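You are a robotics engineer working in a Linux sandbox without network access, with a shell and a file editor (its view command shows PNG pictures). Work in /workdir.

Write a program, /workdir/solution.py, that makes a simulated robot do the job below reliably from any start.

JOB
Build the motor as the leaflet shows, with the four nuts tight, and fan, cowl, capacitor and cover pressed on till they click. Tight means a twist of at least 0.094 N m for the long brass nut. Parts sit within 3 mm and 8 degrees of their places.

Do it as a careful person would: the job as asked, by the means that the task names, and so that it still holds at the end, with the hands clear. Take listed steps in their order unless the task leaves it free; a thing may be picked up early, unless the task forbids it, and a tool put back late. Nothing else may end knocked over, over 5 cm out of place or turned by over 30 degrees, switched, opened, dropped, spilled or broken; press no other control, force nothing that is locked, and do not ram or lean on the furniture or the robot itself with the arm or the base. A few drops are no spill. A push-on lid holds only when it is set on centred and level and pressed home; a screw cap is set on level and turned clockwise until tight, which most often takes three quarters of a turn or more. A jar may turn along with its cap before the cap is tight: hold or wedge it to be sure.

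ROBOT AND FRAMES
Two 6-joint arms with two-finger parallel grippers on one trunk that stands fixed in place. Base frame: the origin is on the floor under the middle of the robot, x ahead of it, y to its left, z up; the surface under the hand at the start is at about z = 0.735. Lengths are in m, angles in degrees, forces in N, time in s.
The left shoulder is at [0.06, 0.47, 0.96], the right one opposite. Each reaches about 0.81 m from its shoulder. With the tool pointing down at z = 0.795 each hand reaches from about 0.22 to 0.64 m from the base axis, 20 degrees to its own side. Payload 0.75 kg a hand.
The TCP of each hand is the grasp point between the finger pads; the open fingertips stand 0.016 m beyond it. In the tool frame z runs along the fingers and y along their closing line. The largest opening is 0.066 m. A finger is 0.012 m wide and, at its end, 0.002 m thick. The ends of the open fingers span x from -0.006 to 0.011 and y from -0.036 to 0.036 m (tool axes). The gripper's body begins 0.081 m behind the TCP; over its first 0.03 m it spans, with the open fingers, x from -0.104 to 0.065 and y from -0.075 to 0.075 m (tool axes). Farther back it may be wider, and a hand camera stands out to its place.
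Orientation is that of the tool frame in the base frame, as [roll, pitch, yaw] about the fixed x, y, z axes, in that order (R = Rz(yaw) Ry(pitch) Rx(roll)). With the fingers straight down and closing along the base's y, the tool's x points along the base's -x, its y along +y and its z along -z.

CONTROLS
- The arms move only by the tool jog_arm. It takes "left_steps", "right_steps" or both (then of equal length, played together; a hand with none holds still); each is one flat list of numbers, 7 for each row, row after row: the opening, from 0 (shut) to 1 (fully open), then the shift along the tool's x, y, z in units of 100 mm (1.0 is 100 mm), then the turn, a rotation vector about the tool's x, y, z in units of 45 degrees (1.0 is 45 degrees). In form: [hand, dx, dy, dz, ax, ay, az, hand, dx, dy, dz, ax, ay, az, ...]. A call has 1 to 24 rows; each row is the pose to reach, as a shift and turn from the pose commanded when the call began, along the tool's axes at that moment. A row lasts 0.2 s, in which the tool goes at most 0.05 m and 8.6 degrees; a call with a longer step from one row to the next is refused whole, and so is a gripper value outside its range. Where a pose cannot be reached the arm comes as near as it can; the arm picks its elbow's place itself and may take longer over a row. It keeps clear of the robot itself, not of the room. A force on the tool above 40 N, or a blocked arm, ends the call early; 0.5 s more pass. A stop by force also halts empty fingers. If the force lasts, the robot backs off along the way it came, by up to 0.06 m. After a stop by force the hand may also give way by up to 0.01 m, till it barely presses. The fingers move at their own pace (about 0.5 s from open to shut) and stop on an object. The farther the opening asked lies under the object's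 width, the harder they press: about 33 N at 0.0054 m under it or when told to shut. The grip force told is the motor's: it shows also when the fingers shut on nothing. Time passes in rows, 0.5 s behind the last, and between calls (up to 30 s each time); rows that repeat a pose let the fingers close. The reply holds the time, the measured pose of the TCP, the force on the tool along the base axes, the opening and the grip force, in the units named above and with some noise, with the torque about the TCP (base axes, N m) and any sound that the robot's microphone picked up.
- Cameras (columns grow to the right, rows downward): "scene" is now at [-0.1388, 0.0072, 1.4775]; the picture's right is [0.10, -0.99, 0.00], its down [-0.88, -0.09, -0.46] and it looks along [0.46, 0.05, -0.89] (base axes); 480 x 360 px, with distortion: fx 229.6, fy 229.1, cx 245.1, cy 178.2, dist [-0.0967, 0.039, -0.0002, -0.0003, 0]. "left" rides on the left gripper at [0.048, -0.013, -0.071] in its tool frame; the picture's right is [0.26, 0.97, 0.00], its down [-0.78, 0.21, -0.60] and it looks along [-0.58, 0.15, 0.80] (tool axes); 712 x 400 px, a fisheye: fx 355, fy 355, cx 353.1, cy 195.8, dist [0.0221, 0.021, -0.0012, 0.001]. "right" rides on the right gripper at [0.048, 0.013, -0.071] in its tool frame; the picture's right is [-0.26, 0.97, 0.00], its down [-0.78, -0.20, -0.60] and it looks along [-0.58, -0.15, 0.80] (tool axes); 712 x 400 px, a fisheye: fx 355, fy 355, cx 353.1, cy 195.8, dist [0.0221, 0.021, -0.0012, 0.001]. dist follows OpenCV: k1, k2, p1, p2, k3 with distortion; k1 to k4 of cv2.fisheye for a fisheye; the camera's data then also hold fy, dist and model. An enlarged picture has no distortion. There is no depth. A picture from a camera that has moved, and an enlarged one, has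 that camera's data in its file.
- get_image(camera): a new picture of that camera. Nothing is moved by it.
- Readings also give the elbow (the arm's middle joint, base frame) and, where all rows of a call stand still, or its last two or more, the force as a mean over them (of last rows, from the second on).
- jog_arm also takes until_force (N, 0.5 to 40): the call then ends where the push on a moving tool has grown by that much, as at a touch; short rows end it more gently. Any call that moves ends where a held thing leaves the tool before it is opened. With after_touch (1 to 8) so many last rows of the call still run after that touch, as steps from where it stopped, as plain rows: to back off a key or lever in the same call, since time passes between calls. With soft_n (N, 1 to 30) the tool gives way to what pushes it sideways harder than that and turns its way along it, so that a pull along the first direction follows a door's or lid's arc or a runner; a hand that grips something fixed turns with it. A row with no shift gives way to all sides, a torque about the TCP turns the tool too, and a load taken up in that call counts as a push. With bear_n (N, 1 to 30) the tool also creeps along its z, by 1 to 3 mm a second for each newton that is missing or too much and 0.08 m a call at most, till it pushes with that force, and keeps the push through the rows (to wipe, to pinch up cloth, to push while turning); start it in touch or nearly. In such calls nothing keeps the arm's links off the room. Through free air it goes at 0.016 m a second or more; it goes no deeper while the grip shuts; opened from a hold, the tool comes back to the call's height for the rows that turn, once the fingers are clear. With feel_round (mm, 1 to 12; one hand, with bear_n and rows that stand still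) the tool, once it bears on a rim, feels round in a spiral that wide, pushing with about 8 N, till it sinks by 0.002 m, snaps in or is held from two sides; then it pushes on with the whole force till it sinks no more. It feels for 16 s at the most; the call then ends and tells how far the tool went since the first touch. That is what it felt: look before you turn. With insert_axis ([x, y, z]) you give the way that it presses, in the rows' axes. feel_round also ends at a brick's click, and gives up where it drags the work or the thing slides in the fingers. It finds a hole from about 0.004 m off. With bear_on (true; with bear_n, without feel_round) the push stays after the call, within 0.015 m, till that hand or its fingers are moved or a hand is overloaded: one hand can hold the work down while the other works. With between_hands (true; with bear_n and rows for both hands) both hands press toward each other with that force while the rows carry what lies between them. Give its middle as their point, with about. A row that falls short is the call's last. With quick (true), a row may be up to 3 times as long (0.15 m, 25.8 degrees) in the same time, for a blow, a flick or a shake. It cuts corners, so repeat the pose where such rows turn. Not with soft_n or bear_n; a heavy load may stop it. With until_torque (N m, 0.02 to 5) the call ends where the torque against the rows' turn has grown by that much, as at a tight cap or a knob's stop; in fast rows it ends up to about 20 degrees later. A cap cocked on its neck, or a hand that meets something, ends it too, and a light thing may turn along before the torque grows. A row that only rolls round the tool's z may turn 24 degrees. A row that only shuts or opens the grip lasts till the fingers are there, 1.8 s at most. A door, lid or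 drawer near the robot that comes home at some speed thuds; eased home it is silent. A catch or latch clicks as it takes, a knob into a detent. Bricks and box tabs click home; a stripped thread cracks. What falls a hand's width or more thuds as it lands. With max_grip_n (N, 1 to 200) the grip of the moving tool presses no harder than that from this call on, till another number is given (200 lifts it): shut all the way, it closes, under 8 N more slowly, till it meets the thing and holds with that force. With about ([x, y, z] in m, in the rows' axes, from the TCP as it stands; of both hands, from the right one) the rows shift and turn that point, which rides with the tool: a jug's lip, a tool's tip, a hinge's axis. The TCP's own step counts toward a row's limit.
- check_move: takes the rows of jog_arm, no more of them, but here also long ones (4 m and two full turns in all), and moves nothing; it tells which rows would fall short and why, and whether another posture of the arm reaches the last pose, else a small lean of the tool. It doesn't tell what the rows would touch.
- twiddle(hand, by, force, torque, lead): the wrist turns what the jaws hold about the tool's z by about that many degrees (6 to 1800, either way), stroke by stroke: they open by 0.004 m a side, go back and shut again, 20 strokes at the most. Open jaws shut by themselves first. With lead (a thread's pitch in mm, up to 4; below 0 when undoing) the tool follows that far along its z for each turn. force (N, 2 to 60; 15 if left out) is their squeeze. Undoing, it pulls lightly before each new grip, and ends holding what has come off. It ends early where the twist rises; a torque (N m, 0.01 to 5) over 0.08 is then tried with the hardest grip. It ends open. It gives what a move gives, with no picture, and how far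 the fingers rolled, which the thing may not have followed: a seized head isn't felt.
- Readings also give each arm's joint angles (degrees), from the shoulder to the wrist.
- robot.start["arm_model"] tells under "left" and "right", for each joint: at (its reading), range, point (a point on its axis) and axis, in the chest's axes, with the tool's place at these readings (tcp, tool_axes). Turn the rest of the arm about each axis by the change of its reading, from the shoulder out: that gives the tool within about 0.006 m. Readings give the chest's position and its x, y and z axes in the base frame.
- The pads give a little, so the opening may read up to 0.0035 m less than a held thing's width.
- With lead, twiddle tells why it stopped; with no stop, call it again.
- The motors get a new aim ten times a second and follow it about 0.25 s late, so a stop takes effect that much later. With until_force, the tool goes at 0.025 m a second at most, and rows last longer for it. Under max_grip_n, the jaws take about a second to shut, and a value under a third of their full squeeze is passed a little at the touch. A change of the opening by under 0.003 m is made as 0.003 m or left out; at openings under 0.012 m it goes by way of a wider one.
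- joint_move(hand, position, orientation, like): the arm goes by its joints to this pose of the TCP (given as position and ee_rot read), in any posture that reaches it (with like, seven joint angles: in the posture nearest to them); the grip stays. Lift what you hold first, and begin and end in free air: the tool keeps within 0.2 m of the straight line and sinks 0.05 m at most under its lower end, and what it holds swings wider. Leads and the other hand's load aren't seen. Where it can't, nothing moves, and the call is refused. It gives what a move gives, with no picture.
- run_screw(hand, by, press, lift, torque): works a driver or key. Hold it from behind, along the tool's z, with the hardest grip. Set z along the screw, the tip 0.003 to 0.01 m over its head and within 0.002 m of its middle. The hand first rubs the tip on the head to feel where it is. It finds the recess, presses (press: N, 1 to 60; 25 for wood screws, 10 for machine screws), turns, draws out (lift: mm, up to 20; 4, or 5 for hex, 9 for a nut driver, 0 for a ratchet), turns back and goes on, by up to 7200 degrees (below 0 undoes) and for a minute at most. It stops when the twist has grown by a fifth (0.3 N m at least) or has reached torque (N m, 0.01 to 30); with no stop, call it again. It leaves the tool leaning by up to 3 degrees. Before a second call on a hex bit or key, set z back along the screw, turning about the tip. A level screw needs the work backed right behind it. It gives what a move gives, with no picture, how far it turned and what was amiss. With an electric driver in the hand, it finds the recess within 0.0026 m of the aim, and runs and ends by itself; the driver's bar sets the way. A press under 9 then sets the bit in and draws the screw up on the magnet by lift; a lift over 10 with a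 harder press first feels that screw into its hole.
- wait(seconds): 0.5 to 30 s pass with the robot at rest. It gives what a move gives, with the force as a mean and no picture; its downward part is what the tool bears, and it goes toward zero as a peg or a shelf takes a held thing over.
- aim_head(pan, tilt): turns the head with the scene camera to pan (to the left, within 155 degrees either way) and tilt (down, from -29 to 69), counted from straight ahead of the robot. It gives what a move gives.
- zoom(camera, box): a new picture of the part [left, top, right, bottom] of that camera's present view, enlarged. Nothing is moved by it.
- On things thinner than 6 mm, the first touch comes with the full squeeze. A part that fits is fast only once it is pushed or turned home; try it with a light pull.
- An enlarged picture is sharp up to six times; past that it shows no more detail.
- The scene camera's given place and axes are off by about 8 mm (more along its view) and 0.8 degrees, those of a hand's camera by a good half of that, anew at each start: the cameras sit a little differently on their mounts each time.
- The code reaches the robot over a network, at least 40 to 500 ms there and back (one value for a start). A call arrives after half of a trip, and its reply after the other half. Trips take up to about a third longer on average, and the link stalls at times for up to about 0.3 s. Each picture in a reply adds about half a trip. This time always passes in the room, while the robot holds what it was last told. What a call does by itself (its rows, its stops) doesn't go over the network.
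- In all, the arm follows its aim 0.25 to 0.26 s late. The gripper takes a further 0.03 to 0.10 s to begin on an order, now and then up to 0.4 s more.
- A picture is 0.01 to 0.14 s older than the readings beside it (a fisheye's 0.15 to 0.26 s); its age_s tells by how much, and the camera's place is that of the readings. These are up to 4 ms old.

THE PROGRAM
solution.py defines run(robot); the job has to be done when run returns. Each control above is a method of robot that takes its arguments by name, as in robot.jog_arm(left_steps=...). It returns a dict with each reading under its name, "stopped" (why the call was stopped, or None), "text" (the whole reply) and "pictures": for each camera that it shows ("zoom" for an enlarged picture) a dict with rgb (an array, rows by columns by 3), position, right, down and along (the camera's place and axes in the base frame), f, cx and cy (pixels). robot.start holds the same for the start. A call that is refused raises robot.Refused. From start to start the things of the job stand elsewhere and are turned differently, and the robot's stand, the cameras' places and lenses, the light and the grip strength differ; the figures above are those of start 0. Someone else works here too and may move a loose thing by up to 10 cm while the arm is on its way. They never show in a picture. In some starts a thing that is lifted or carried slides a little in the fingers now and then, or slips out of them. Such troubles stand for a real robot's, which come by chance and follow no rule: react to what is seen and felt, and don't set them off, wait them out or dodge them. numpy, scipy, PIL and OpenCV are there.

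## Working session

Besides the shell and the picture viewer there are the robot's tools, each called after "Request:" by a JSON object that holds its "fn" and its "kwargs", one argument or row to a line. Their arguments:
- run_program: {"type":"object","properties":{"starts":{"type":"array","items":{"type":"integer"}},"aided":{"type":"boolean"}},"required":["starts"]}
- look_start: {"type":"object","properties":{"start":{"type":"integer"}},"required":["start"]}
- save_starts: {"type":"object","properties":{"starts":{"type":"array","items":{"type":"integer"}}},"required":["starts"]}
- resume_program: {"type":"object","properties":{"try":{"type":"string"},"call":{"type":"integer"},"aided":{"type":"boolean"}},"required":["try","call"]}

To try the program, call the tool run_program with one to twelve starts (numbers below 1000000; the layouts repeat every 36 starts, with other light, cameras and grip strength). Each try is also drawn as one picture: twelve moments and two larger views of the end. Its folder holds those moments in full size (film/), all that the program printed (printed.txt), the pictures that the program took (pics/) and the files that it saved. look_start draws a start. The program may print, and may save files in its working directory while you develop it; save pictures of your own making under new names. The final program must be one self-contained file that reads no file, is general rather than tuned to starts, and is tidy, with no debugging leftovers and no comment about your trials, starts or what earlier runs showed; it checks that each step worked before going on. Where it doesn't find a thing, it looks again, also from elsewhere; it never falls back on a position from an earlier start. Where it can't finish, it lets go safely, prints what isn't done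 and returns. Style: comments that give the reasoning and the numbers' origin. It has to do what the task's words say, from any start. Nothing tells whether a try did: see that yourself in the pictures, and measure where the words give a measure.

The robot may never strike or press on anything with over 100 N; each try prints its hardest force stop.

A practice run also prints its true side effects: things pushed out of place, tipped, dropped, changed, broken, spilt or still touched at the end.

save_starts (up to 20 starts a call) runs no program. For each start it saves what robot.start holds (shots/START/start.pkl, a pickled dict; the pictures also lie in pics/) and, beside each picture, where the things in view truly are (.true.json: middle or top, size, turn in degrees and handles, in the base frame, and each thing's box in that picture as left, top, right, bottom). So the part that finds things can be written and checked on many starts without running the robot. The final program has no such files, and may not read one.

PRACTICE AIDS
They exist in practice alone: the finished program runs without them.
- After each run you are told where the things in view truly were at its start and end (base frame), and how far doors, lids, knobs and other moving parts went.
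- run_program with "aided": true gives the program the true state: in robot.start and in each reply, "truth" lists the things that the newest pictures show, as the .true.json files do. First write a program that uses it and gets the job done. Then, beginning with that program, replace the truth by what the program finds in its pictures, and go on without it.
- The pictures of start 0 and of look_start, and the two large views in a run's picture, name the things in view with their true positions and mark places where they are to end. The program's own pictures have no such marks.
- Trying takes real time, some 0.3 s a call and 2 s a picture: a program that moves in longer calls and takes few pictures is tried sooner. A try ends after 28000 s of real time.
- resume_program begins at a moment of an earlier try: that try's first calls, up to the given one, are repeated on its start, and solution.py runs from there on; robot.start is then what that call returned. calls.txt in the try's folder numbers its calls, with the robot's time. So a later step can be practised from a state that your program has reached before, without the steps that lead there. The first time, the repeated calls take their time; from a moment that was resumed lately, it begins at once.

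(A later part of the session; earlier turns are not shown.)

```bash
cd /workdir && cat src/m1_geom.py src/m2_vision.py
```

```text
import itertools

import cv2
import numpy as np
from scipy.spatial.transform import Rotation

MM = 0.001
DEG = np.pi / 180
UP = np.array([0.0, 0.0, 1.0])


# ---------------------------------------------------------------- poses

def rot_x(a):
    c, s = np.cos(a), np.sin(a)
    return np.array([[1, 0, 0], [0, c, -s], [0, s, c]])


def rot_y(a):
    c, s = np.cos(a), np.sin(a)
    return np.array([[c, 0, s], [0, 1, 0], [-s, 0, c]])


def rot_z(a):
    c, s = np.cos(a), np.sin(a)
    return np.array([[c, -s, 0], [s, c, 0], [0, 0, 1]])


def rot(vector):
    return cv2.Rodrigues(np.asarray(vector, float))[0]


def rot_vector(R):
    return Rotation.from_matrix(R).as_rotvec()


def unit(v):
    v = np.asarray(v, float)
    return v / np.maximum(np.linalg.norm(v, axis=-1, keepdims=True), 1e-12)


def wrap(angle, period=2 * np.pi):
    return (angle + period / 2) % period - period / 2


def pose(p=(0, 0, 0), R=None):
    T = np.eye(4)
    T[:3, 3] = p
    if R is not None:
        T[:3, :3] = R
    return T


def inverse(T):
    return pose(-T[:3, :3].T @ T[:3, 3], T[:3, :3].T)


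def apply(T, points):
    return np.asarray(points, float) @ T[:3, :3].T + T[:3, 3]


def shifted(T, by):
    return pose(T[:3, 3] + by, T[:3, :3])


def nudged(T, step):
    """T shifted by step[:3] and turned about its own origin by step[3:], both in the outer axes."""
    return pose(T[:3, 3] + step[:3], rot(step[3:]) @ T[:3, :3])


def difference(A, B):
    """The step that nudges B into A."""
    return np.r_[A[:3, 3] - B[:3, 3], rot_vector(A[:3, :3] @ B[:3, :3].T)]


def blend(A, B, share):
    return nudged(A, share * difference(B, A))


def tilt_of(T):
    return np.arccos(np.clip(T[2, 2], -1, 1))


def yaw_of(T):
    return np.arctan2(T[1, 0] - T[0, 1], T[0, 0] + T[1, 1])


def tool_axes(heading, lean, over=False):
    """The tool leaning from straight down toward `heading`, its closing line level.

    With `over` it is rolled by half a turn, so that the hand camera looks from above.
    """
    return rot_z(heading) @ rot_y(np.pi - lean) @ rot_z(np.pi * over)


# ---------------------------------------------------------------- the arm's kinematics
# Lengths as robot.start["arm_model"] gives them. The upper arm has a sideways offset, hence CRANK.

UPPER_ARM, FOREARM, WRIST_TO_TCP, CRANK = 0.30585, 0.300, 0.1997, 11.227 * DEG
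SHOULDER = {"left": np.array([0.06, 0.47, 0.96]), "right": np.array([0.06, -0.47, 0.96])}


def forward(side, q):
    upper, fore = q[1] + CRANK, q[1] + q[2]
    wrist = SHOULDER[side] + rot_z(q[0]) @ [UPPER_ARM * np.sin(upper) + FOREARM * np.sin(fore), 0,
                                            UPPER_ARM * np.cos(upper) + FOREARM * np.cos(fore)]
    R = rot_z(q[0]) @ rot_y(fore) @ rot_z(q[3]) @ rot_y(q[4]) @ rot_z(q[5])
    return pose(wrist + WRIST_TO_TCP * R[:, 2], R)


def joints_for(side, T):
    """The elbow-up joint angles for a tool pose, or None where the arm is too short."""
    w = T[:3, 3] - WRIST_TO_TCP * T[:3, 2] - SHOULDER[side]
    c = (w @ w - UPPER_ARM ** 2 - FOREARM ** 2) / (2 * UPPER_ARM * FOREARM)
    if abs(c) >= 1:
        return None
    bend, waist = np.arccos(c), np.arctan2(w[1], w[0])
    upper = np.arctan2(np.hypot(w[0], w[1]), w[2]) - np.arctan2(FOREARM * np.sin(bend), UPPER_ARM + FOREARM * c)
    M = (rot_z(waist) @ rot_y(upper + bend)).T @ T[:3, :3]
    return np.array([waist, upper - CRANK, bend + CRANK, np.arctan2(M[1, 2], M[0, 2]),
                     np.arccos(np.clip(M[2, 2], -1, 1)), np.arctan2(M[2, 1], -M[2, 0])])


def jacobian(side, q):
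    T = forward(side, q)
    return np.column_stack([difference(forward(side, q + d), T) / 1e-5 for d in 1e-5 * np.eye(6)])
# ---------------------------------------------------------------- models of solid things

class Shape:
    """A rigid thing: the edges that a camera sees on it, and the solids that hide edges and block hands.

    All sizes are given in mm. An edge with a radius is a rounded one or a cylinder's wall: it shows
    where the line of sight grazes it.
    """

    def __init__(self):
        self.edges = np.zeros((0, 7))  # point, tangent, signed radius
        self.tubes, self.hulls = [], []

    def _edge(self, points, tangents, radius):
        for r in (radius, -radius) if radius else (0,):
            self.edges = np.vstack([self.edges, np.c_[points * MM, unit(tangents), np.full(len(points), r * MM)]])
        return self

    def line(self, a, b, count=10, radius=0):
        a, b = np.array(a, float), np.array(b, float)
        share = (np.arange(count)[:, None] + 0.75) / (count + 0.5)
        return self._edge(a + share * (b - a), np.tile(b - a, (count, 1)), radius)

    def loop(self, corners, count=10, radius=0):
        for a, b in zip(corners, np.roll(corners, 1, axis=0)):
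            self.line(a, b, count, radius)
        return self

    def ring(self, r, z, at=(0, 0), count=40, radius=0):
        a = (np.arange(count) + 0.3) * 2 * np.pi / count
        points = np.c_[at[0] + r * np.cos(a), at[1] + r * np.sin(a), np.full(count, z)]
        return self._edge(points, np.c_[-np.sin(a), np.cos(a), 0 * a], radius)

    def wall(self, r, low, high, at=(0, 0), count=10):
        return self.line((*at, low), (*at, high), count, r)

    def tube(self, inner, outer, low, high, at=(0, 0)):
        self.tubes.append(np.array([*at, inner, outer, low, high]) * MM)
        return self

    def prism(self, outline, low, high):
        """A convex solid on a counter-clockwise outline."""
        outline = np.array(outline, float)[:, :2] * MM
        along = np.roll(outline, -1, axis=0) - outline
        normal = unit(np.c_[along[:, 1], -along[:, 0]])
        self.hulls.append(np.vstack([np.c_[normal, 0 * normal[:, 0], (normal * outline).sum(1)],
                                     [0, 0, 1, high * MM], [0, 0, -1, -low * MM]]))
        return self

    def rounded_block(self, hx, hy, low, high, radius, at=(0, 0), count=16):
        for z in (low + radius, high - radius):
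            self.loop(rectangle(hx - radius, hy - radius, z, at), count, radius)
        self.prism(rectangle(hx - radius, hy - radius, 0, at), low, high)
        return self.prism(rectangle(hx, hy, 0, at), low + radius, high - radius)

    def outline(self, eye):
        """The edges' points and tangents as seen from `eye`, both in the shape's own frame."""
        P, T, r = self.edges[:, :3], self.edges[:, 3:6], self.edges[:, 6:]
        out = eye - P
        out -= (out * T).sum(1, keepdims=True) * T
        far = np.maximum(np.linalg.norm(out, axis=1, keepdims=True), np.abs(r) + 1e-6)
        out /= far
        return P + r * r / far * out + r * np.sqrt(1 - (r / far) ** 2) * np.cross(T, out), T

    def hides(self, P, eye, skin):
        """Which points lie behind the solids, each made thinner by `skin`."""
        D = eye - P
        D = np.where(np.abs(D) < 1e-9, 1e-9, D)
        flat = D[:, 0] ** 2 + D[:, 1] ** 2
        hidden = np.zeros(len(P), bool)
        for x, y, inner, outer, low, high in self.tubes:
            ox, oy = P[:, 0] - x, P[:, 1] - y
            mid = -(ox * D[:, 0] + oy * D[:, 1]) / flat
            miss = (ox * ox + oy * oy) / flat - mid * mid
            half = np.sqrt(np.maximum((outer - skin) ** 2 / flat - miss, 0))
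            t0, t1 = (low + skin - P[:, 2]) / D[:, 2], (high - skin - P[:, 2]) / D[:, 2]
            enter = np.maximum(np.maximum(mid - half, np.minimum(t0, t1)), 0)
            leave = np.minimum(np.minimum(mid + half, np.maximum(t0, t1)), 1)
            bore = np.sqrt(np.maximum((inner + skin) ** 2 / flat - miss, 0)) * (inner > 0)
            hidden |= (enter < leave) & ~((mid - bore <= enter) & (leave <= mid + bore))
        for hull in self.hulls:
            speed = D @ hull[:, :3].T
            t = (hull[:, 3] - skin - P @ hull[:, :3].T) / np.where(np.abs(speed) < 1e-12, 1e-12, speed)
            enter = np.where(speed < 0, t, 0).max(1, initial=0)
            hidden |= enter < np.where(speed >= 0, t, 1).min(1, initial=1)
        return hidden

    def distance(self, P, beyond=np.inf):
        """How far points lie outside the solids (a lower bound near the corners of prisms), up to `beyond`."""
        gap = np.full(len(P), beyond)
        if not len(P):
            return gap
        least, most = P.min(0), P.max(0)
        for x, y, inner, outer, low, high in self.tubes:
            if (least < np.array([x + outer, y + outer, high]) + beyond).all() and (most > np.array([x - outer, y - outer, low]) - beyond).all():
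                r = np.hypot(P[:, 0] - x, P[:, 1] - y)
                dr = np.maximum(r - outer, inner - r) if inner else r - outer
                dz = np.maximum(low - P[:, 2], P[:, 2] - high)
                gap = np.minimum(gap, np.where((dr > 0) & (dz > 0), np.hypot(dr, dz), np.maximum(dr, dz)))
        for hull in self.hulls:
            if (np.minimum(hull[:, :3] * least, hull[:, :3] * most).sum(1) - hull[:, 3]).max() < beyond:
                gap = np.minimum(gap, (hull[:, :3] @ P.T - hull[:, 3:]).max(0))
        return gap


def rectangle(hx, hy, z, at=(0, 0)):
    return [(at[0] + sx * hx, at[1] + sy * hy, z) for sx, sy in ((1, 1), (-1, 1), (-1, -1), (1, -1))]


# ---------------------------------------------------------------- pictures

class View:
    """A picture with its lens, the camera's pose as best known, and what is known to block the sight."""

    def __init__(self, picture, camera=None, blockers=()):
        self.rgb = picture["rgb"]
        self.focal = np.array([picture["f"], picture.get("fy", picture["f"])])
        self.centre = np.array([picture["cx"], picture["cy"]])
        self.model, self.dist = picture.get("model"), picture.get("dist")
        self.given = pose(picture["position"], Rotation.from_matrix(
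            np.array([picture["right"], picture["down"], picture["along"]]).T).as_matrix())
        self.camera = self.given if camera is None else camera
        self.blockers = list(blockers)
        # The square root evens out the grain between dark and bright parts.
        self.tone = np.sqrt(self.rgb.astype(np.float32) + 4)
        self._smooth = {}

    def smooth(self, sigma):
        if sigma not in self._smooth:
            self._smooth[sigma] = cv2.GaussianBlur(self.tone, (0, 0), sigma)
        return self._smooth[sigma]

    def project(self, points):
        X = apply(inverse(self.camera), np.atleast_2d(points))
        if self.model == "fisheye":
            r = np.maximum(np.hypot(X[:, 0], X[:, 1]), 1e-12)
            angle = np.arctan2(r, X[:, 2])
            xy = X[:, :2] * (angle * np.polyval([*self.dist[::-1], 1], angle ** 2) / r)[:, None]
        else:
            xy = X[:, :2] / np.maximum(X[:, 2:], 1e-4)
            if self.model:  # the head camera's tangential terms are under a tenth of a pixel
                xy = xy * np.polyval([self.dist[1], self.dist[0], 1], (xy ** 2).sum(1))[:, None]
        return xy * self.focal + self.centre

    def rays(self, pixels):
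        xy = (np.atleast_2d(pixels) - self.centre) / self.focal
        seen = np.maximum(np.linalg.norm(xy, axis=1), 1e-12)
        r = seen
        if self.model:
            terms = [*self.dist[::-1], 1] if self.model == "fisheye" else [self.dist[1], self.dist[0], 1]
            for _ in range(8):
                r = seen / np.polyval(terms, r * r)
        angle = r if self.model == "fisheye" else np.arctan(r)
        return np.c_[xy * (np.sin(angle) / seen)[:, None], np.cos(angle)] @ self.camera[:3, :3].T

    def on_level(self, pixels, z):
        eye, rays = self.camera[:3, 3], self.rays(pixels)
        return eye + rays * ((z - eye[2]) / np.minimum(rays[:, 2], -1e-3))[:, None]

    def pixels_per_metre(self, point):
        X = apply(inverse(self.camera), point)
        return self.focal[0] / (np.linalg.norm(X) if self.model == "fisheye" else max(X[2], 0.02))

    def contains(self, pixels, margin=3):
        height, width = self.rgb.shape[:2]
        return ((pixels >= margin) & (pixels <= [width - 1 - margin, height - 1 - margin])).all(-1)

    def blocked(self, points, skin=-1.0 * MM):
        hidden = np.zeros(len(points), bool)
        for shape, T in self.blockers:
            back = inverse(T)
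            hidden |= shape.hides(apply(back, points), apply(back, self.camera[:3, 3]), skin)
        return hidden

    def outline(self, shape, T):
        """The visible edge points of a shape at T: in space, in the picture, and the normals there."""
        eye = apply(inverse(T), self.camera[:3, 3])
        P, tangent = shape.outline(eye)
        seen = ~shape.hides(P, eye, 0.1 * MM)
        P, tangent = apply(T, P[seen]), tangent[seen] @ T[:3, :3].T
        uv = self.project(P)
        seen = self.contains(uv) & ~self.blocked(P)
        P, uv = P[seen], uv[seen]
        along = unit(self.project(P + 1e-4 * tangent[seen]) - uv)
        return P, uv, np.c_[along[:, 1], -along[:, 0]]

    def edges_near(self, uv, normal, reach):
        """For each point, the offset along its normal (pixels) and the strength of the likeliest edge."""
        steps = np.arange(-reach - 1.5, reach + 1.6, 0.5)
        across = np.c_[-normal[:, 1], normal[:, 0]]
        profile = sum(sample(self.smooth(0.9), (uv + k * across)[:, None] + steps[:, None] * normal[:, None])
                      for k in (-1.5, 0, 1.5)) / 3
        slope, steps = np.linalg.norm(profile[:, 2:] - profile[:, :-2], axis=2), steps[1:-1]
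        middle = slope[:, 1:-1]
        merit = np.where((middle >= slope[:, :-2]) & (middle > slope[:, 2:]),
                         np.sqrt(middle) * np.exp(-(steps[1:-1] / reach) ** 2), 0)
        i, j = np.arange(len(uv)), merit.argmax(1) + 1
        a, b, c = slope[i, j - 1], slope[i, j], slope[i, j + 1]
        offset = steps[j] + 0.25 * np.clip((a - c) / np.minimum(a - 2 * b + c, -1e-6), -1, 1)
        return offset, b * (merit.max(1) > 0)

    def edge_fit(self, uv, normal, sigma):
        """0 to 1 for each point: is there an edge that runs the expected way?"""
        key = ("slopes", sigma)
        if key not in self._smooth:
            gx, gy = (cv2.Sobel(self.smooth(sigma), cv2.CV_32F, k, 1 - k, scale=sigma / 8) for k in (1, 0))
            xx, xy, yy = (gx * gx).sum(2), (gx * gy).sum(2), (gy * gy).sum(2)
            # Doubled angle, as light-to-dark and dark-to-light count alike; 0.2 is a faint but real edge.
            self._smooth[key] = np.dstack([xx - yy, 2 * xy]) / (xx + yy + 0.2 ** 2)[..., None]
        doubled = np.stack([normal[..., 0] ** 2 - normal[..., 1] ** 2, 2 * normal[..., 0] * normal[..., 1]], -1)
        agree = (sample(self._smooth[key], uv, cv2.BORDER_CONSTANT) * doubled).sum(-1)
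        return np.maximum(agree, 0) ** 2


def sample(image, pixels, border=cv2.BORDER_REPLICATE):
    """Bilinear samples at an array of pixel positions of two or three dimensions."""
    grid = np.asarray(pixels, np.float32)
    out = cv2.remap(image, grid if grid.ndim == 3 else grid[None], None, cv2.INTER_LINEAR, borderMode=border)
    return out if grid.ndim == 3 else out[0]


# ---------------------------------------------------------------- fitting models to pictures

def seek(view, shape, guesses, radius, grain, level=True):
    """Slide each guessed pose over the picture, `radius` metres at most; return the best pose and its score.

    The pose found keeps its height if `level`, else its distance from the camera.
    """
    best = (guesses[0], 0.0)
    for T in guesses:
        P, uv, normal = view.outline(shape, T)
        if len(P) < 12:
            continue
        keep = slice(None, None, 1 + len(P) // 250)
        middle = P.mean(0)
        scale = view.pixels_per_metre(middle)
        step = float(np.clip(round(grain * scale), 1, 6))
        ticks = np.arange(-int(radius * scale / step), int(radius * scale / step) + 1) * step
        shifts = np.array([s for s in itertools.product(ticks, ticks) if np.hypot(*s) <= radius * scale])
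        scores = np.concatenate([view.edge_fit(uv[keep] + part[:, None], normal[keep], step).mean(1)
                                 for part in np.array_split(shifts, 1 + len(shifts) // 4000)])
        if scores.max() > best[1]:
            pixel, eye = view.project(middle) + shifts[scores.argmax()], view.camera[:3, 3]
            there = (view.on_level(pixel, middle[2]) if level
                     else eye + view.rays(pixel) * np.linalg.norm(middle - eye))[0]
            best = (shifted(T, there - middle), scores.max())
    return best


def fit(items, T, spread, reaches, prior=None):
    """Refine a pose on the edges of (view, shape) pairs.

    `spread` gives the standard deviations of shift and turn about `prior` (or T); `reaches` how far
    (metres) edges are sought in each round. Returns the pose and the share of edge points that agree.
    """
    prior = T if prior is None else prior
    stiff = np.diag(1 / np.square(spread))
    agree = 0.0
    for reach in reaches:
        rows, misses, trust, slack = [], [], [], []
        for view, shape in items:
            P, uv, normal = view.outline(shape, T)
            if len(P) < 6:
                continue
            scale = view.pixels_per_metre(P.mean(0))
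            offset, strength = view.edges_near(uv, normal, max(reach * scale, 2.0))
            pull = np.column_stack([((view.project(P + d) - uv) * normal).sum(1) / 1e-4 for d in 1e-4 * np.eye(3)])
            rows.append(np.c_[pull, np.cross(P - T[:3, 3], pull)] / scale)
            misses.append(offset / scale)
            trust.append(np.clip((strength - 0.1) / 0.4, 0, 1))
            slack.append(np.full(len(P), max(reach / 3, 0.6 / scale)))
        if not rows:
            return T, 0.0
        J, miss, trust, slack = (np.concatenate(x) for x in (rows, misses, trust, slack))
        step = np.zeros(6)
        for _ in range(4):
            weight = trust / (1 + ((miss - J @ step) / slack) ** 2) ** 2
            # Neighbouring points share the model's errors: all together count as 40 points good to 0.15 mm.
            weight = weight * min(1, 40 / max(weight.sum(), 1e-9)) / np.maximum(0.15 * MM, slack / 3) ** 2
            step = np.linalg.solve(J.T * weight @ J + stiff, J.T @ (weight * miss) - stiff @ difference(T, prior))
        T = nudged(T, step)
        agree = np.mean((np.abs(miss - J @ step) < 1.5 * slack) & (trust > 0.2))
    return T, agree
```

```bash
cd /workdir && cat src/m3_shapes.py
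```

```text
def fingers(width):
    """Both fingers in the tool frame, `width` (m) apart. Only the three sharp outlines of each are edges."""
    shape, h = Shape(), width / MM / 2
    for s in (1, -1):
        shape.line((8.5, s * h, 16), (-1.25, s * h, 16), 10)
        shape.line((-1.25, s * h, 16), (-15.7, s * (h + 3.95), -24), 20)
        shape.line((8.5, s * (h + 2.1), 16), (14.5, s * (h + 15.2), -14), 20)
    return shape


def finger_solids(width):
    shape, h = Shape(), width / 2
    for s in (1, -1):
        # Each face as a normal and a point on it: inner, outer, the two flanks, tip, root.
        faces = [((0, -s, -0.099), (0, s * h, 16 * MM)), ((0, s, 0.437), (0, s * (h + 2.1 * MM), 16 * MM)),
                 ((1, 0, 0.2), (8.5 * MM, 0, 16 * MM)), ((-1, 0, 0.361), (-1.25 * MM, 0, 16 * MM)),
                 ((0, 0, 1), (0, 0, 16 * MM)), ((0, 0, -1), (0, 0, -60 * MM))]
        shape.hulls.append(np.array([[*unit(n), unit(n) @ p] for n, p in faces]))
    return shape


ROD, ROD_TOP, FLANGE_TOP, SEAT_TOP = 28.0, 131.9, 41.65, 51.2
CUP, CUP_TOP, BOX, BOX_TOP = (0, 72.0), 27.85, (0, -69.85), 34.0


def motor_base():
    shape = Shape().rounded_block(50, 95, 0, 8.1, 2.25, count=20).tube(0, 28, 0, 34)
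    shape.loop(rectangle(36.85, 36.85, FLANGE_TOP), 14).loop(rectangle(36.85, 36.85, 34), 10)
    shape.prism(rectangle(36.85, 36.85, 0), 34, FLANGE_TOP)
    for x, y, _ in rectangle(ROD, ROD, 0):
        shape.wall(2.9, FLANGE_TOP + 2, ROD_TOP - 2, (x, y), 14).ring(2, ROD_TOP, (x, y), 10)
        shape.tube(0, 2.9, FLANGE_TOP, ROD_TOP - 1, (x, y))
    for x, y, _ in rectangle(40.05, 84.6, 0):  # bolt heads
        shape.ring(3.75, 11.05, (x, y), 10)
    shape.ring(25.4, 46.75).ring(23.6, 46.75).tube(23.6, 25.4, FLANGE_TOP, 46.75)  # spigot
    shape.ring(16.3, SEAT_TOP).ring(13.1, SEAT_TOP).tube(13.1, 16.3, FLANGE_TOP, SEAT_TOP).ring(6.5, 41.75, count=20)
    shape.ring(15.85, CUP_TOP, CUP, 24).ring(13.8, CUP_TOP, CUP, 24).wall(15.85, 8.1, CUP_TOP, CUP, 5)
    shape.tube(13.8, 15.85, 8.1, CUP_TOP, CUP)
    shape.loop(rectangle(23.6, 17.55, BOX_TOP - 1.4, BOX), 10, 1.4)
    return shape.prism(rectangle(25, 18.95, 0, BOX), 8.1, BOX_TOP - 1.4)


BASE = motor_base()


def hexagon(z):
    return [(7.45 * np.cos(a), 7.45 * np.sin(a), z) for a in np.radians(np.arange(0, 360, 60))]


def nut_shape():
    shape = Shape().prism(hexagon(0), 0, 18)
    for z in (0, 18):
        shape.loop(hexagon(z), 5).ring(3.35, z, count=18)
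    for a, b in zip(hexagon(0), hexagon(18)):
        shape.line(a, b, 7)
    return shape


def rotor_shape():
    shape = Shape().ring(3.75, 127, count=20).ring(5, 125.8, count=20).wall(5, 88, 125, count=20).wall(5, 2, 32, count=12)
    shape.ring(6.9, 85.6, count=20).ring(8.4, 82, count=20).ring(14.25, 81.8).ring(14.4, 38.7).wall(15.4, 44, 77, count=16)
    return shape.tube(0, 5, 1, 125.8).tube(0, 14.25, 38.7, 81.8).tube(0, 15.4, 43.3, 77.3)


def shield_shape():
    shape = Shape().ring(5.9, 24, count=24).ring(25.6, 24).ring(26.6, 23.1).ring(29.9, 16).ring(29.9, 10.3)
    shape.wall(26.6, 16, 23, count=3).tube(5.9, 26.6, 5, 23.1).tube(5.9, 29.9, 10.3, 16).tube(5.9, 16.3, 0, 24)
    for x, y, _ in rectangle(ROD, ROD, 0):
        shape.ring(8, 16, (x, y), 20).ring(3.55, 16, (x, y), 14).ring(8, 10.3, (x, y), 20).tube(3.55, 8, 10.3, 16, (x, y))
    return shape


def fan_shape():
    shape = Shape().ring(25, 1.5, count=60).ring(9, 13.1, count=30).ring(8.05, 14.1, count=30).tube(0, 25, 0, 1.5).tube(0, 9, 0, 13.1)
    for R in (rot_z(blade * 40 * DEG) for blade in range(9)):
        for side in (0.9, -0.9):
            shape.line(R @ [10, side, 12.4], R @ [24.8, side, 12.4], 5)
        shape.line(R @ [24.8, 0, 2], R @ [24.8, 0, 12.4], 3).prism(np.array(rectangle(7.9, 0.9, 0, (16.9, 0))) @ R.T, 0, 12.4)
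    return shape


def cowl_shape():
    shape = Shape().ring(30, 0, count=60).wall(30, 0, 33, count=14).tube(27, 30, 0, 33).tube(0, 30, 31, 33)
    for r in (30, 27, 23.3, 21, 17.8, 15.5, 12.3, 10.1, 6.9):  # the grille
        shape.ring(r, 32.95, count=int(1.5 * r))
    return shape


class Kind:
    """A kind of part, its frame at the middle of its foot.

    `fold`: its symmetry about z (0 if round). `grip`: the height at which the pads touch it. `holds`: the ways
    to take it, each as the hand's heading (degrees, None for any), the width between the pads and how far ahead
    of the axis they touch. `squeeze`: the grip force.
    """

    def __init__(self, name, shape, radius, height, grip, holds, fold=0, squeeze=200):
        self.name, self.shape, self.fold, self.squeeze = name, shape, fold, squeeze
        self.radius, self.height, self.grip, self.holds = radius * MM, height * MM, grip * MM, holds
        self.middle = np.array([0, 0, self.height / 2])
        self.hull = np.vstack([shape.outline(eye)[0] for eye in ((1, 0, 0), (0, 1, 0))])


SPRING = Kind("wave spring", Shape().ring(12.9, 2, count=60).ring(8.5, 2).ring(12.9, 0, count=60).tube(8.5, 12.9, 0, 2),
              13, 2, 1, [(None, 25.8, 0)], squeeze=12)
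BEARING = Kind("bearing", Shape().ring(12.75, 8, count=50).ring(11.05, 8, count=50).ring(7.07, 8).ring(5.85, 8, count=30)
               .ring(5.15, 7.25, count=30).ring(12.9, 0.6, count=50).wall(12.9, 1, 7.5, count=5).tube(5.15, 12.9, 0.6, 7.9),
               13, 8, 6.5, [(None, 25.8, 0)], squeeze=20)
STATOR = Kind("stator", Shape().ring(30, 72, count=70).ring(28, 72).ring(27, 71, count=60).ring(30, 0, count=70).ring(17.2, 56)
              .wall(30, 0, 72, count=24).tube(27, 30, 0, 71).tube(17.2, 27, 14, 56), 30, 72, 66, [(None, 60, 0)])
ROTOR = Kind("rotor", rotor_shape(), 15.5, 127, 116, [(None, 10, 0)])
SHIELD = Kind("top end shield", shield_shape(), 47.6, 24, 21.5, [(None, 53.2, 0)], fold=4)
WASHER = Kind("washer", Shape().ring(7.35, 2).ring(3.55, 2, count=30).ring(7.5, 0.2).tube(3.55, 7.4, 0.2, 2),
              7.5, 2, 1, [(None, 15, 0)], squeeze=12)
NUT = Kind("nut", nut_shape(), 7.5, 18, 13, [(0, 12.9, 0)], fold=6)
SLINGER = Kind("slinger ring", Shape().ring(10, 5, count=50).ring(5.9, 5, count=30).ring(5.05, 4.3, count=30).ring(10, 0.1, count=50)
               .wall(10, 0, 5, count=3).tube(5.05, 10, 0.1, 5), 10, 5, 4, [(None, 20, 0)], squeeze=12)
# Of nine blades none are opposite; two that are 160 degrees apart face each other along a chord.
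FAN = Kind("fan", fan_shape(), 25, 14, 9, [(10, 49.2, 4.3), (-170, 49.2, -4.3)], fold=9, squeeze=20)
COWL = Kind("cowl", cowl_shape(), 30, 33, 28, [(None, 60, 0)], squeeze=20)
CAPACITOR = Kind("capacitor", Shape().ring(10.95, 52.3).ring(12.5, 50.9).ring(12.5, 40).ring(12.5, 30.1).ring(12.5, 1.5)
                 .wall(12.5, 2, 50, count=20).tube(0, 12.5, 1.5, 50.9), 12.5, 52.3, 43, [(None, 25, 0)], squeeze=20)
COVER = Kind("cover", Shape().rounded_block(24.9, 18.9, 6.4, 16.4, 1.2, count=14).loop(rectangle(21.3, 15.3, 0.3), 8)
             .prism(rectangle(21.3, 15.3, 0), 0.3, 6.4), 31, 16.4, 13, [(0, 37.8, 0), (90, 49.8, 0)], fold=2, squeeze=20)


class Part:
    def __init__(self, kind, T):
        self.kind, self.pose, self.fitted = kind, T, False

    @property
    def middle(self):
        return apply(self.pose, self.kind.middle)


# The kit's tray, 12 mm thick, with its holders at fixed places about the motor (mm).
TRAY, TABLE = ((-180, -450), (155, 450)), -12 * MM
NESTS = [(SPRING, (-125, 160, 8)), (BEARING, (-125, 220, 6)), (BEARING, (-125, 280, 6)), (SLINGER, (85, 280, 6))]
NESTS += [(WASHER, (-130, -150 - 48 * k, 8)) for k in range(4)]
ROTOR_STAND = (-26, 277)


def fixtures():
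    shape = Shape().tube(5.4, 19, 0, 34.6, ROTOR_STAND)
    for kind, (x, y, z) in NESTS:
        if kind in (SPRING, WASHER):
            shape.prism(rectangle(kind.radius / MM + 6, 0.42 * kind.radius / MM, 0, (x, y)), 0, z)
        else:
            shape.tube(0, 6, 0, z, (x, y))
    for y in (435, -435):  # handles
        shape.prism(rectangle(72, 10, 0, (-10, y)), 0, 40)
    return shape


FIXTURES = fixtures()
```

```bash
cd /workdir && cat src/m4_arm.py
```

```text
# ---------------------------------------------------------------- the arms
# All poses from here on are in the bench frame: origin on the motor's axis at the tray's top, axes
# along the motor base's edges.

class Trouble(Exception):
    """A step did not go as planned."""


class Link:
    """The robot, with its latest readings."""

    def __init__(self, robot):
        self.robot, self.readings = robot, robot.start

    def call(self, control, **arguments):
        try:
            reply = getattr(self.robot, control)(**arguments)
        except self.robot.Refused as refusal:
            raise Trouble(f"{control} was refused: {refusal}") from refusal
        if "left_position" in reply:
            self.readings = reply
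        return reply

    def picture(self, camera, box=None):
        if box is None:
            return self.call("get_image", camera=camera)["pictures"][camera]
        return self.call("zoom", camera=camera, box=[int(round(x)) for x in box])["pictures"]["zoom"]


class Geometry:
    """Where a hand truly is for given joint readings.

    The readings are off by a constant for each joint; besides, the arm's foot and the fingers sit a
    little beside their nominal places. These 18 numbers are fitted to views of the motor base.
    """

    SPREAD = np.r_[[3 * DEG] * 6, [15 * MM] * 3, 0.6 * DEG, 0.6 * DEG, 2 * DEG, [1 * MM] * 3, [0.4 * DEG] * 3]

    def __init__(self, side, stand):
        self.side, self.stand, self.fixes = side, stand, []
        self._set(np.zeros(18))

    def _set(self, numbers):
        self.numbers, shoulder = numbers, pose(SHOULDER[self.side])
        self.foot = self.stand @ nudged(shoulder, numbers[6:12]) @ inverse(shoulder)
        self.tip = nudged(np.eye(4), numbers[12:])

    def tool(self, q):
        return self.foot @ forward(self.side, q + self.numbers[:6]) @ self.tip

    def joints(self, T):
        q = joints_for(self.side, inverse(self.foot) @ T @ inverse(self.tip))
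        return None if q is None else q - self.numbers[:6]

    def add_fix(self, q, T):
        """Refit with one more observation: the tool was at T when the joints read q."""
        self.fixes.append((q, T))
        weight = np.ones(len(self.fixes))

        def misses(numbers):
            self._set(numbers)
            # A fix is good to about 0.2 mm and 0.06 degrees.
            return np.array([difference(self.tool(a), b) for a, b in self.fixes]) / np.repeat([0.2 * MM, 0.06 * DEG], 3)

        numbers = self.numbers
        for round_ in range(4):
            now = misses(numbers)
            if round_ > 1 and len(self.fixes) > 3:
                weight = 1 / (1 + (now ** 2).mean(1) / 4)
            J = np.stack([(misses(numbers + d) - now) / 1e-6 for d in 1e-6 * np.eye(18)], -1) * weight[:, None, None]
            J, now = J.reshape(-1, 18), (now * weight[:, None]).ravel()
            numbers = numbers - np.linalg.solve(J.T @ J + np.diag(self.SPREAD ** -2), J.T @ now + numbers / self.SPREAD ** 2)
        self._set(numbers)


class Arm:
    """One arm, moved in terms of its joints, because that is where its friction acts."""

    # A joint stays put until its command is this far ahead (half the dead band, measured by reversing it).
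    PLAY = np.array([0.19, 0.72, 0.40, 0.15, 0.20, 0.25]) * DEG
    JAWS = 0.066

    def __init__(self, link, side, stand):
        self.link, self.side, self.geometry = link, side, Geometry(side, stand)
        self.aim, self.way, self.bias, self.opening = self.q, np.zeros(6), np.zeros(6), 1.0
        self.given_eye = inverse(self.read) @ View(link.robot.start["pictures"][side]).given
        self.eye = self.given_eye  # the camera's true pose in the tool frame

    def reading(self, name):
        return self.link.readings[f"{self.side}_{name}"]

    @property
    def read(self):
        return pose(self.reading("position"), Rotation.from_euler("xyz", self.reading("ee_rot"), degrees=True).as_matrix())

    @property
    def q(self):
        return joints_for(self.side, self.read)

    @property
    def tool(self):
        return self.geometry.tool(self.q)

    @property
    def width(self):
        return self.reading("gripper_width")

    def sag(self, q):
        """The middle of each joint's dead band: gravity pulls shoulder, elbow and wrist below their commands."""
        reach = UPPER_ARM * np.sin(q[1] + CRANK) + FOREARM * np.sin(q[1] + q[2])
        return self.bias + np.array([0, 2.6 * reach, 0.42 * np.sin(q[1] + q[2]), 0, 0.15, 0]) * DEG

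    def send(self, aims, **options):
        """Command the joints through `aims`, one row each; returns why the move was stopped, if it was."""
        path = [self.aim]
        for aim in aims:
            step = difference(forward(self.side, aim), forward(self.side, path[-1]))
            parts = 1 + int(max(np.linalg.norm(step[:3]) / 0.046, np.linalg.norm(step[3:]) / (8.2 * DEG)))
            path += list(np.linspace(path[-1], aim, parts + 1)[1:])
        for first in range(1, len(path), 24):
            back = inverse(forward(self.side, path[first - 1]))
            steps = [difference(back @ forward(self.side, aim), np.eye(4)) for aim in path[first:first + 24]]
            rows = [float(x) for step in steps for x in (self.opening, *step[:3] / 0.1, *step[3:] / (45 * DEG))]
            reply = self.link.call("jog_arm", **{self.side + "_steps": rows}, **options)
            self.aim = path[first + len(steps) - 1]
            if reply["stopped"]:
                self.aim, self.way = self.q - self.sag(self.q), np.zeros(6)
                return reply["stopped"]
        return None

    def aims_for(self, path):
        """Commands that lead each joint by its play in the direction that it is to go."""
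        aims, before = [], self.q
        for q in path:
            self.way = np.where(np.abs(q - before) > 0.015 * DEG, np.sign(q - before), self.way)
            aims.append(q - self.sag(q) + self.PLAY * self.way)
            before = q
        return aims

    def follow(self, path, hold=0, **options):
        """Move through free air along a list of joint angles, and learn from what is left over."""
        aims = self.aims_for(path)
        stopped = self.send(aims + aims[-1:] * hold, **options)
        if stopped:
            raise Trouble(f"the {self.side} arm was stopped: {stopped}")
        self.bias = self.bias + np.clip(self.q - path[-1], -0.6 * DEG, 0.6 * DEG)

    def swing(self, q, hold=0):
        """Go to joint angles `q`, slowly at both ends, so that the arm neither flings its load nor overshoots."""
        start = self.q
        poses = [forward(self.side, a) for a in np.linspace(start, q, 6)]
        steps = np.array([difference(a, b) for a, b in zip(poses[1:], poses)])
        rows = 2 + int(1.3 * max(np.linalg.norm(steps[:, :3], axis=1).sum() / 0.046,
                                 np.linalg.norm(steps[:, 3:], axis=1).sum() / (8.2 * DEG)))
        self.follow([start + (q - start) * share for share in eased(rows)], hold)

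    def line(self, T, step):
        """Joint angles along the straight line to T, about `step` metres apart."""
        start = self.tool
        way = difference(T, start)
        rows = 1 + int(max(np.linalg.norm(way[:3]) / step, np.linalg.norm(way[3:]) / (5 * DEG)))
        path = [self.geometry.joints(blend(start, T, share)) for share in eased(rows)]
        if any(q is None for q in path):
            raise Trouble(f"out of the {self.side} arm's reach")
        return path

    def glide(self, T, step=15 * MM, hold=0):
        self.follow(self.line(T, step), hold)

    def set_jaws(self, width, **options):
        self.opening = float(np.clip(width / self.JAWS, 0, 1))
        return self.send([self.aim], **options)

    def look(self, at=None, size=0.05):
        """A picture from the hand camera: all of it, or an enlarged square of `size` metres about a point."""
        box = None
        if at is not None:
            lens = View(self.link.robot.start["pictures"][self.side], self.tool @ self.eye)
            height, width = lens.rgb.shape[:2]
            half = float(np.clip(size * lens.pixels_per_metre(at) / 2, width / 12, height / 2 - 1))
            middle = np.clip(lens.project(at)[0], half, [width - half, height - half])
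            box = [*(middle - half), *(middle + half)]
        view = View(self.link.picture(self.side, box))
        view.q = joints_for(self.side, view.given @ inverse(self.given_eye))
        view.tool = self.geometry.tool(view.q)
        view.camera = view.tool @ self.eye
        view.blockers = [(finger_solids(self.width), view.tool)]
        return view

    def find_fingers(self):
        """Measure how the camera sits on the hand, from the fingers' outlines at two openings."""
        self.link.call("wait", seconds=0.5)
        items = []
        for width in (self.JAWS, 0.6 * self.JAWS):
            self.set_jaws(width)
            self.link.call("wait", seconds=0.5)
            view = View(self.link.picture(self.side, [180, 40, 530, 390]))
            view.camera = self.given_eye = inverse(self.read) @ view.given
            items.append((view, fingers(self.width)))
        self.set_jaws(self.JAWS)
        for view, _ in items:
            view.camera = self.given_eye
        guesses = [pose(self.given_eye[:3, 2] * depth * MM) for depth in range(-12, 13, 2)]
        T, _ = seek(*items[0], guesses, 12 * MM, 0.5 * MM, level=False)
        T, agree = fit(items, T, np.repeat([10 * MM, 0.4 * DEG], 3), np.array([2, 1.5, 1, 0.6, 0.4, 0.4]) * MM, np.eye(4))
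        self.eye = inverse(T) @ self.given_eye
        return agree


def eased(rows):
    """Shares of a way for each of so many rows: a slow start and a slow end."""
    t = np.arange(1, rows + 1) / rows
    return t - 0.3 * np.sin(2 * np.pi * t) / (2 * np.pi) - 0.25 * np.sin(4 * np.pi * t) / (4 * np.pi)
```

```bash
cd /workdir && cat src/m5_plan.py src/m6_bench.py
```

```text
# ---------------------------------------------------------------- room for the hand

FINGERTIP = np.array([3.6, 0, 16]) * MM  # midway between the fingers' ends, in the tool frame
PAD = np.array([3.6, 0, 13.5]) * MM  # where the pads are to touch a part
# Joint ranges with a margin; the elbow and the wrist's pitch are kept off their straight, singular positions.
LIMITS = np.array([[-170, -95, 24, -165, 12, -165], [170, 67, 160, 165, 112, 165]]) * DEG


def within_limits(q):
    return q is not None and bool(((q >= LIMITS[0]) & (q <= LIMITS[1])).all())


def box_points(low, high, spacing):
    axes = [np.linspace(a, b, 2 + int((b - a) / spacing)) for a, b in zip(low, high)]
    grid = np.stack(np.meshgrid(*axes, indexing="ij"), -1).reshape(-1, 3)
    return grid[((grid == low) | (grid == high)).any(1)] * MM


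def finger_points():
    """Points on the finger at +y when shut: a wedge that grows toward the hand."""
    points = []
    for back in np.r_[0:20:2.5, 20:98:4]:
        grown = min(back, 68)
        x0, x1, y0, y1 = -1.25 - 0.361 * grown, 8.5 + 0.2 * grown, 0.099 * grown, 2.1 + 0.437 * grown
        xs, ys = np.linspace(x0, x1, 3 + int((x1 - x0) / 4)), np.linspace(y0, y1, 2 + int((y1 - y0) / 4))
        points += [(x, y, 16 - back) for x in xs for y in ys if x in (x0, x1) or y in (y0, y1)]
    return np.array(points) * MM


FINGER_POINTS = finger_points()
# Rail, camera and the housing opposite it, as the robot's description bounds them.
BODY_POINTS = np.vstack([box_points((-28, -75, -111), (28, 75, -81), 6), box_points((28, -23, -105), (65, 23, -68), 6),
                         box_points((-104, -24, -135), (-28, 24, -84), 10), box_points((-35, -35, -230), (35, 35, -111), 18)])


def hand_points(width):
    finger = FINGER_POINTS + [0, width / 2, 0]
    return np.vstack([finger, finger * [1, -1, 1], BODY_POINTS])


def floor_under(points):
    on_tray = ((points[..., :2] > (np.array(TRAY[0]) - 3) * MM) & (points[..., :2] < (np.array(TRAY[1]) + 3) * MM)).all(-1)
    return np.where(on_tray, 0, TABLE)


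class Bench:
    """What stands where."""

    def __init__(self, stand):
        self.parts = []
        # The robot's own platform overhangs the near edge (the robot keeps 15 mm off it); the leaflet stands behind.
        walls = Shape().prism(rectangle(300, 900, 0, (-107, 0)), 770, 848)
        self.fixed = [(BASE, np.eye(4)), (FIXTURES, np.eye(4)), (walls, stand),
                      (Shape().prism(rectangle(50, 500, 0, (285, 0)), -20, 400), np.eye(4))]

    def solids(self, but=()):
        return [(BASE, np.eye(4))] + [(p.kind.shape, p.pose) for p in self.parts if p not in but]

    def room(self, points, but=(), floor=True):
        """The least distance from points to anything on the bench; 30 mm stands for any more."""
        gap = min(30 * MM, (points[:, 2] - floor_under(points)).min() if floor else np.inf)
        low = points[points[:, 2] < 0.2]
        for shape, T in self.fixed:
            gap = min(gap, shape.distance(apply(inverse(T), low), gap).min(initial=gap))
        for part in self.parts:
            if part not in but:
                near = low[np.linalg.norm(low - part.middle, axis=1) < np.hypot(part.kind.radius, part.kind.height / 2) + gap]
                if len(near):
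                    gap = min(gap, part.kind.shape.distance(apply(inverse(part.pose), near), gap).min())
        return gap


# ---------------------------------------------------------------- choosing grasps

def azimuth(arm, point):
    way = point - apply(arm.geometry.foot, SHOULDER[arm.side])
    return np.arctan2(way[1], way[0])


def rest_joints(side):
    """The hand drawn back to its own side, above everything and out of the head camera's way."""
    return joints_for(side, pose(SHOULDER[side] + [0.28, 0, 0.10], tool_axes(0, 0)))


class Grasp:
    """The tool's pose in a part's frame, with the pads' distance when shut on it and when open."""

    def __init__(self, kind, heading, lean, width, ahead=0.0):
        R = tool_axes(heading, lean)
        self.tool = pose(rot_z(heading) @ [ahead * MM, 0, kind.grip] - R @ PAD, R)
        self.heading, self.lean, self.width = heading, lean, width * MM
        self.wide = min(Arm.JAWS, self.width + 12 * MM)
        self.loose = min(Arm.JAWS, self.width + 5 * MM)


def grasps(kind, lean):
    for heading, width, ahead in kind.holds:
        for turn in np.arange(0, 360, 7.5 if heading is None else 360 / kind.fold):
            yield Grasp(kind, ((heading or 0) + turn) * DEG, lean, width, ahead)


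def backed(T, by):
    return shifted(T, -by * T[:3, 2])


def strain(arm, poses):
    """How awkward the postures for these tool poses are; infinite if one cannot be reached."""
    worst = 0.0
    for T in poses:
        q = arm.geometry.joints(T)
        if not within_limits(q):
            return np.inf
        # A nearly straight elbow or wrist, or a much rolled forearm, makes the hand follow its command badly.
        worst = max(worst, max(0, 42 * DEG - q[2]) / (9 * DEG) + max(0, 30 * DEG - q[4]) / (12 * DEG)
                    + (q[3] / (70 * DEG)) ** 2 + (q[5] / (160 * DEG)) ** 2)
    return worst


def crowding(gap, enough=7 * MM, least=1.5 * MM):
    return np.inf if gap < least else 6 * max(0, 1 - gap / enough) ** 2


LOOK_FROM = 45 * MM  # how far the open hand stands back from a part to look at it


def pick_crowding(bench, part, grasp):
    T, hand = part.pose @ grasp.tool, hand_points(grasp.wide)
    at_grasp = apply(T, hand)
    if (at_grasp[:, 2] - floor_under(at_grasp)).min() < 1.5 * MM:
        return np.inf
    if part.kind.shape.distance(apply(grasp.tool, hand)).min() < 1.5 * MM:
        return np.inf
    return max(crowding(bench.room(apply(X, hand), [part], floor=False), 10 * MM, 2.5 * MM)
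               for X in (T, backed(T, LOOK_FROM / 2), backed(T, LOOK_FROM), shifted(T, 20 * MM * UP)))


def place_crowding(bench, part, grasp, T, rise):
    hand = hand_points(grasp.loose)
    gap = 30 * MM
    for height in np.linspace(0, rise, 2 + int(rise / (20 * MM))):
        gap = min(gap, bench.room(apply(shifted(T, height * UP), hand), [part], floor=False))
        if gap < 1 * MM:
            break
    return crowding(gap, 5 * MM, 1 * MM)


class Goal:
    """Where a part is let go (`pose`), and how far above that it has to come in. `fold` as for a Kind."""

    def __init__(self, T, rise, fold=0):
        self.pose, self.rise, self.fold = T, rise, fold

    def turned(self, grasp):
        """The poses that are as good as each other for the part."""
        yaws = np.arange(0, 360, 360 / self.fold) * DEG if self.fold else np.arange(0, 360, 7.5) * DEG - grasp.heading
        return [self.pose @ pose(R=rot_z(yaw)) for yaw in yaws]


class Plan:
    def __init__(self, cost, arm, grasp, pose_at_goal):
        self.cost, self.arm, self.grasp, self.target = cost, arm, grasp, pose_at_goal


def best_plan(bench, arms, part, goal, leans=np.arange(0, 61, 5) * DEG):
    """The arm, grasp and turn with which a part is best taken and brought to a goal, or None."""
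    options, known = [], {}

    def remembered(key, work):
        if key not in known:
            known[key] = work()
        return known[key]

    for arm, lean in itertools.product(arms, leans):
        for grasp in grasps(part.kind, lean):
            T = part.pose @ grasp.tool
            taking = strain(arm, (T, backed(T, LOOK_FROM), shifted(T, 20 * MM * UP))) + (lean / (30 * DEG)) ** 2
            for target in goal.turned(grasp) if taking < np.inf else ():
                there = target @ grasp.tool
                key = (arm.side, *np.round(there[:3].ravel(), 4))
                cost = taking + 2 * remembered(key, lambda: strain(arm, (there, shifted(there, goal.rise * UP))))
                if cost < np.inf:
                    options.append((cost, arm, grasp, target, key))
    best = None
    for cost, arm, grasp, target, key in sorted(options, key=lambda option: option[0]):
        if best and cost >= best.cost:
            break
        cost += remembered(key[1:], lambda: place_crowding(bench, part, grasp, target @ grasp.tool, goal.rise))
        if cost < (best.cost if best else np.inf):
            cost += remembered(grasp, lambda: pick_crowding(bench, part, grasp))
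            if cost < (best.cost if best else np.inf):
                best = Plan(cost, arm, grasp, target)
    return best


# ---------------------------------------------------------------- ways through the air

def drawn_in(arm, T):
    """Joint angles for T, or for the nearest pose toward the shoulder that can be reached."""
    toward = rot_z(azimuth(arm, T[:3, 3])) @ [1, 0, 0]
    for back in np.arange(0, 200, 10) * MM:
        q = arm.geometry.joints(shifted(T, -back * toward))
        if q is not None and q[2] > LIMITS[0, 2]:
            return q
    return None


def route(bench, arm, goal, points, but=()):
    """Joint angles to swing through, so that `points` (tool frame) get to `goal` well clear of everything."""
    start, tool = arm.q, arm.geometry.tool
    ends = [apply(tool(q), points) for q in (start, goal)]
    ends_room = [bench.room(P, but) for P in ends]

    def spare(a, b):
        moved = np.linalg.norm(apply(tool(a), points) - apply(tool(b), points), axis=1).max()
        least = np.inf
        for q in np.linspace(a, b, 3 + int(moved / (12 * MM)))[1:-1]:
            P = apply(tool(q), points)
            # In a fast swing the hand strays by 15 mm; near the ends it is slow, and may be as near as the ends are.
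            needed = min(15 * MM, *(room - 1 * MM + 0.15 * np.linalg.norm(P - end, axis=1).max() for room, end in zip(ends_room, ends)))
            least = min(least, bench.room(P, but) - needed)
            if least < -10 * MM:
                break
        return least

    def raised(q, lowest, height):
        return drawn_in(arm, shifted(tool(q), (height - lowest) * UP)) if height > lowest + 10 * MM else None

    lows = [P[:, 2].min() for P in ends]
    best = (-np.inf, None)
    for height in (0, 60 * MM, 110 * MM, 160 * MM, 200 * MM):
        vias = [raised(q, low, height) for q, low in zip((start, goal), lows)]
        path = [start] + [q for q in vias if q is not None] + [goal]
        room = min(spare(a, b) for a, b in zip(path, path[1:]))
        if room >= 0:
            return path[1:]
        best = max(best, (room, path[1:]), key=lambda option: option[0])
    if best[0] < -6 * MM:
        raise Trouble(f"no clear way for the {arm.side} hand")
    return best[1]
# ---------------------------------------------------------------- setting up

def fix_on_base(arm, view, shape=BASE, doubt=0.0):
    """Improve the arm's geometry from a view of the motor base, which may lie `doubt` metres beside where it should."""
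    T = np.eye(4)
    if doubt:
        sight = unit(-view.camera[:3, 3])
        guesses = [pose(sight * depth * doubt, rot(sight * roll * doubt))
                   for depth in (-0.3, 0, 0.3) for roll in np.linspace(-4, 4, 3 + 2 * int(doubt / (10 * MM)))]
        T, _ = seek(view, shape, guesses, doubt, 2 * MM, level=False)
    reaches = np.array([6, 5, 4, 3, 2, 1.5, 1, 0.7, 0.5] if doubt else [2, 1.5, 1, 0.7, 0.5]) * MM
    T, agree = fit([(view, shape)], T, np.repeat([30 * MM, 5 * DEG], 3), reaches)
    if agree > 0.68:
        arm.geometry.add_fix(view.q, inverse(T) @ view.tool)
    return T, agree


def calibrate(arm):
    """Look at the motor base from postures that differ in every joint."""
    toward = azimuth(arm, np.zeros(3))
    doubts = [35 * MM, 20 * MM, 15 * MM, 10 * MM]
    for turn, lean, sight in ((0, 15, 38), (0, 38, 52), (-45, 25, 42), (45, 25, 42), (20, 0, 45), (-20, 8, 22),
                              (30, 40, 52), (-30, 40, 52), (0, 0, 30)):
        fixes = len(arm.geometry.fixes)
        if fixes == 6:
            return
        R = tool_axes(toward + turn * DEG, lean * DEG)
        # The fingertips stay 45 mm above the rods; the camera sees the flange at `sight` degrees from straight down.
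        tip = (ROD_TOP + 45) * MM * UP
        eye = tip + R @ (arm.eye[:3, 3] - FINGERTIP)
        back = rot_z(toward + turn * DEG) @ [-(eye[2] - FLANGE_TOP * MM) * np.tan(sight * DEG), 0, 0]
        T = pose(tip - R @ FINGERTIP + back - eye * [1, 1, 0], R)
        options = [arm.geometry.joints(shifted(T, rot_z(toward) @ [-nearer * MM, 0, 0])) for nearer in range(0, 90, 10)]
        options = [q for q in options if within_limits(q)]
        if options:
            arm.swing(options[0], hold=2)
            view = arm.look(np.array([0, 0, 50 * MM]), 0.25)
            X, agree = fix_on_base(arm, view, doubt=doubts[min(fixes, 3)])
            print("cal", arm.side, turn, lean, round(agree, 2), d6(difference(X, np.eye(4))))  # DEV
    if len(arm.geometry.fixes) < 4:
        raise Trouble(f"the {arm.side} hand's camera does not make out the motor base")
```

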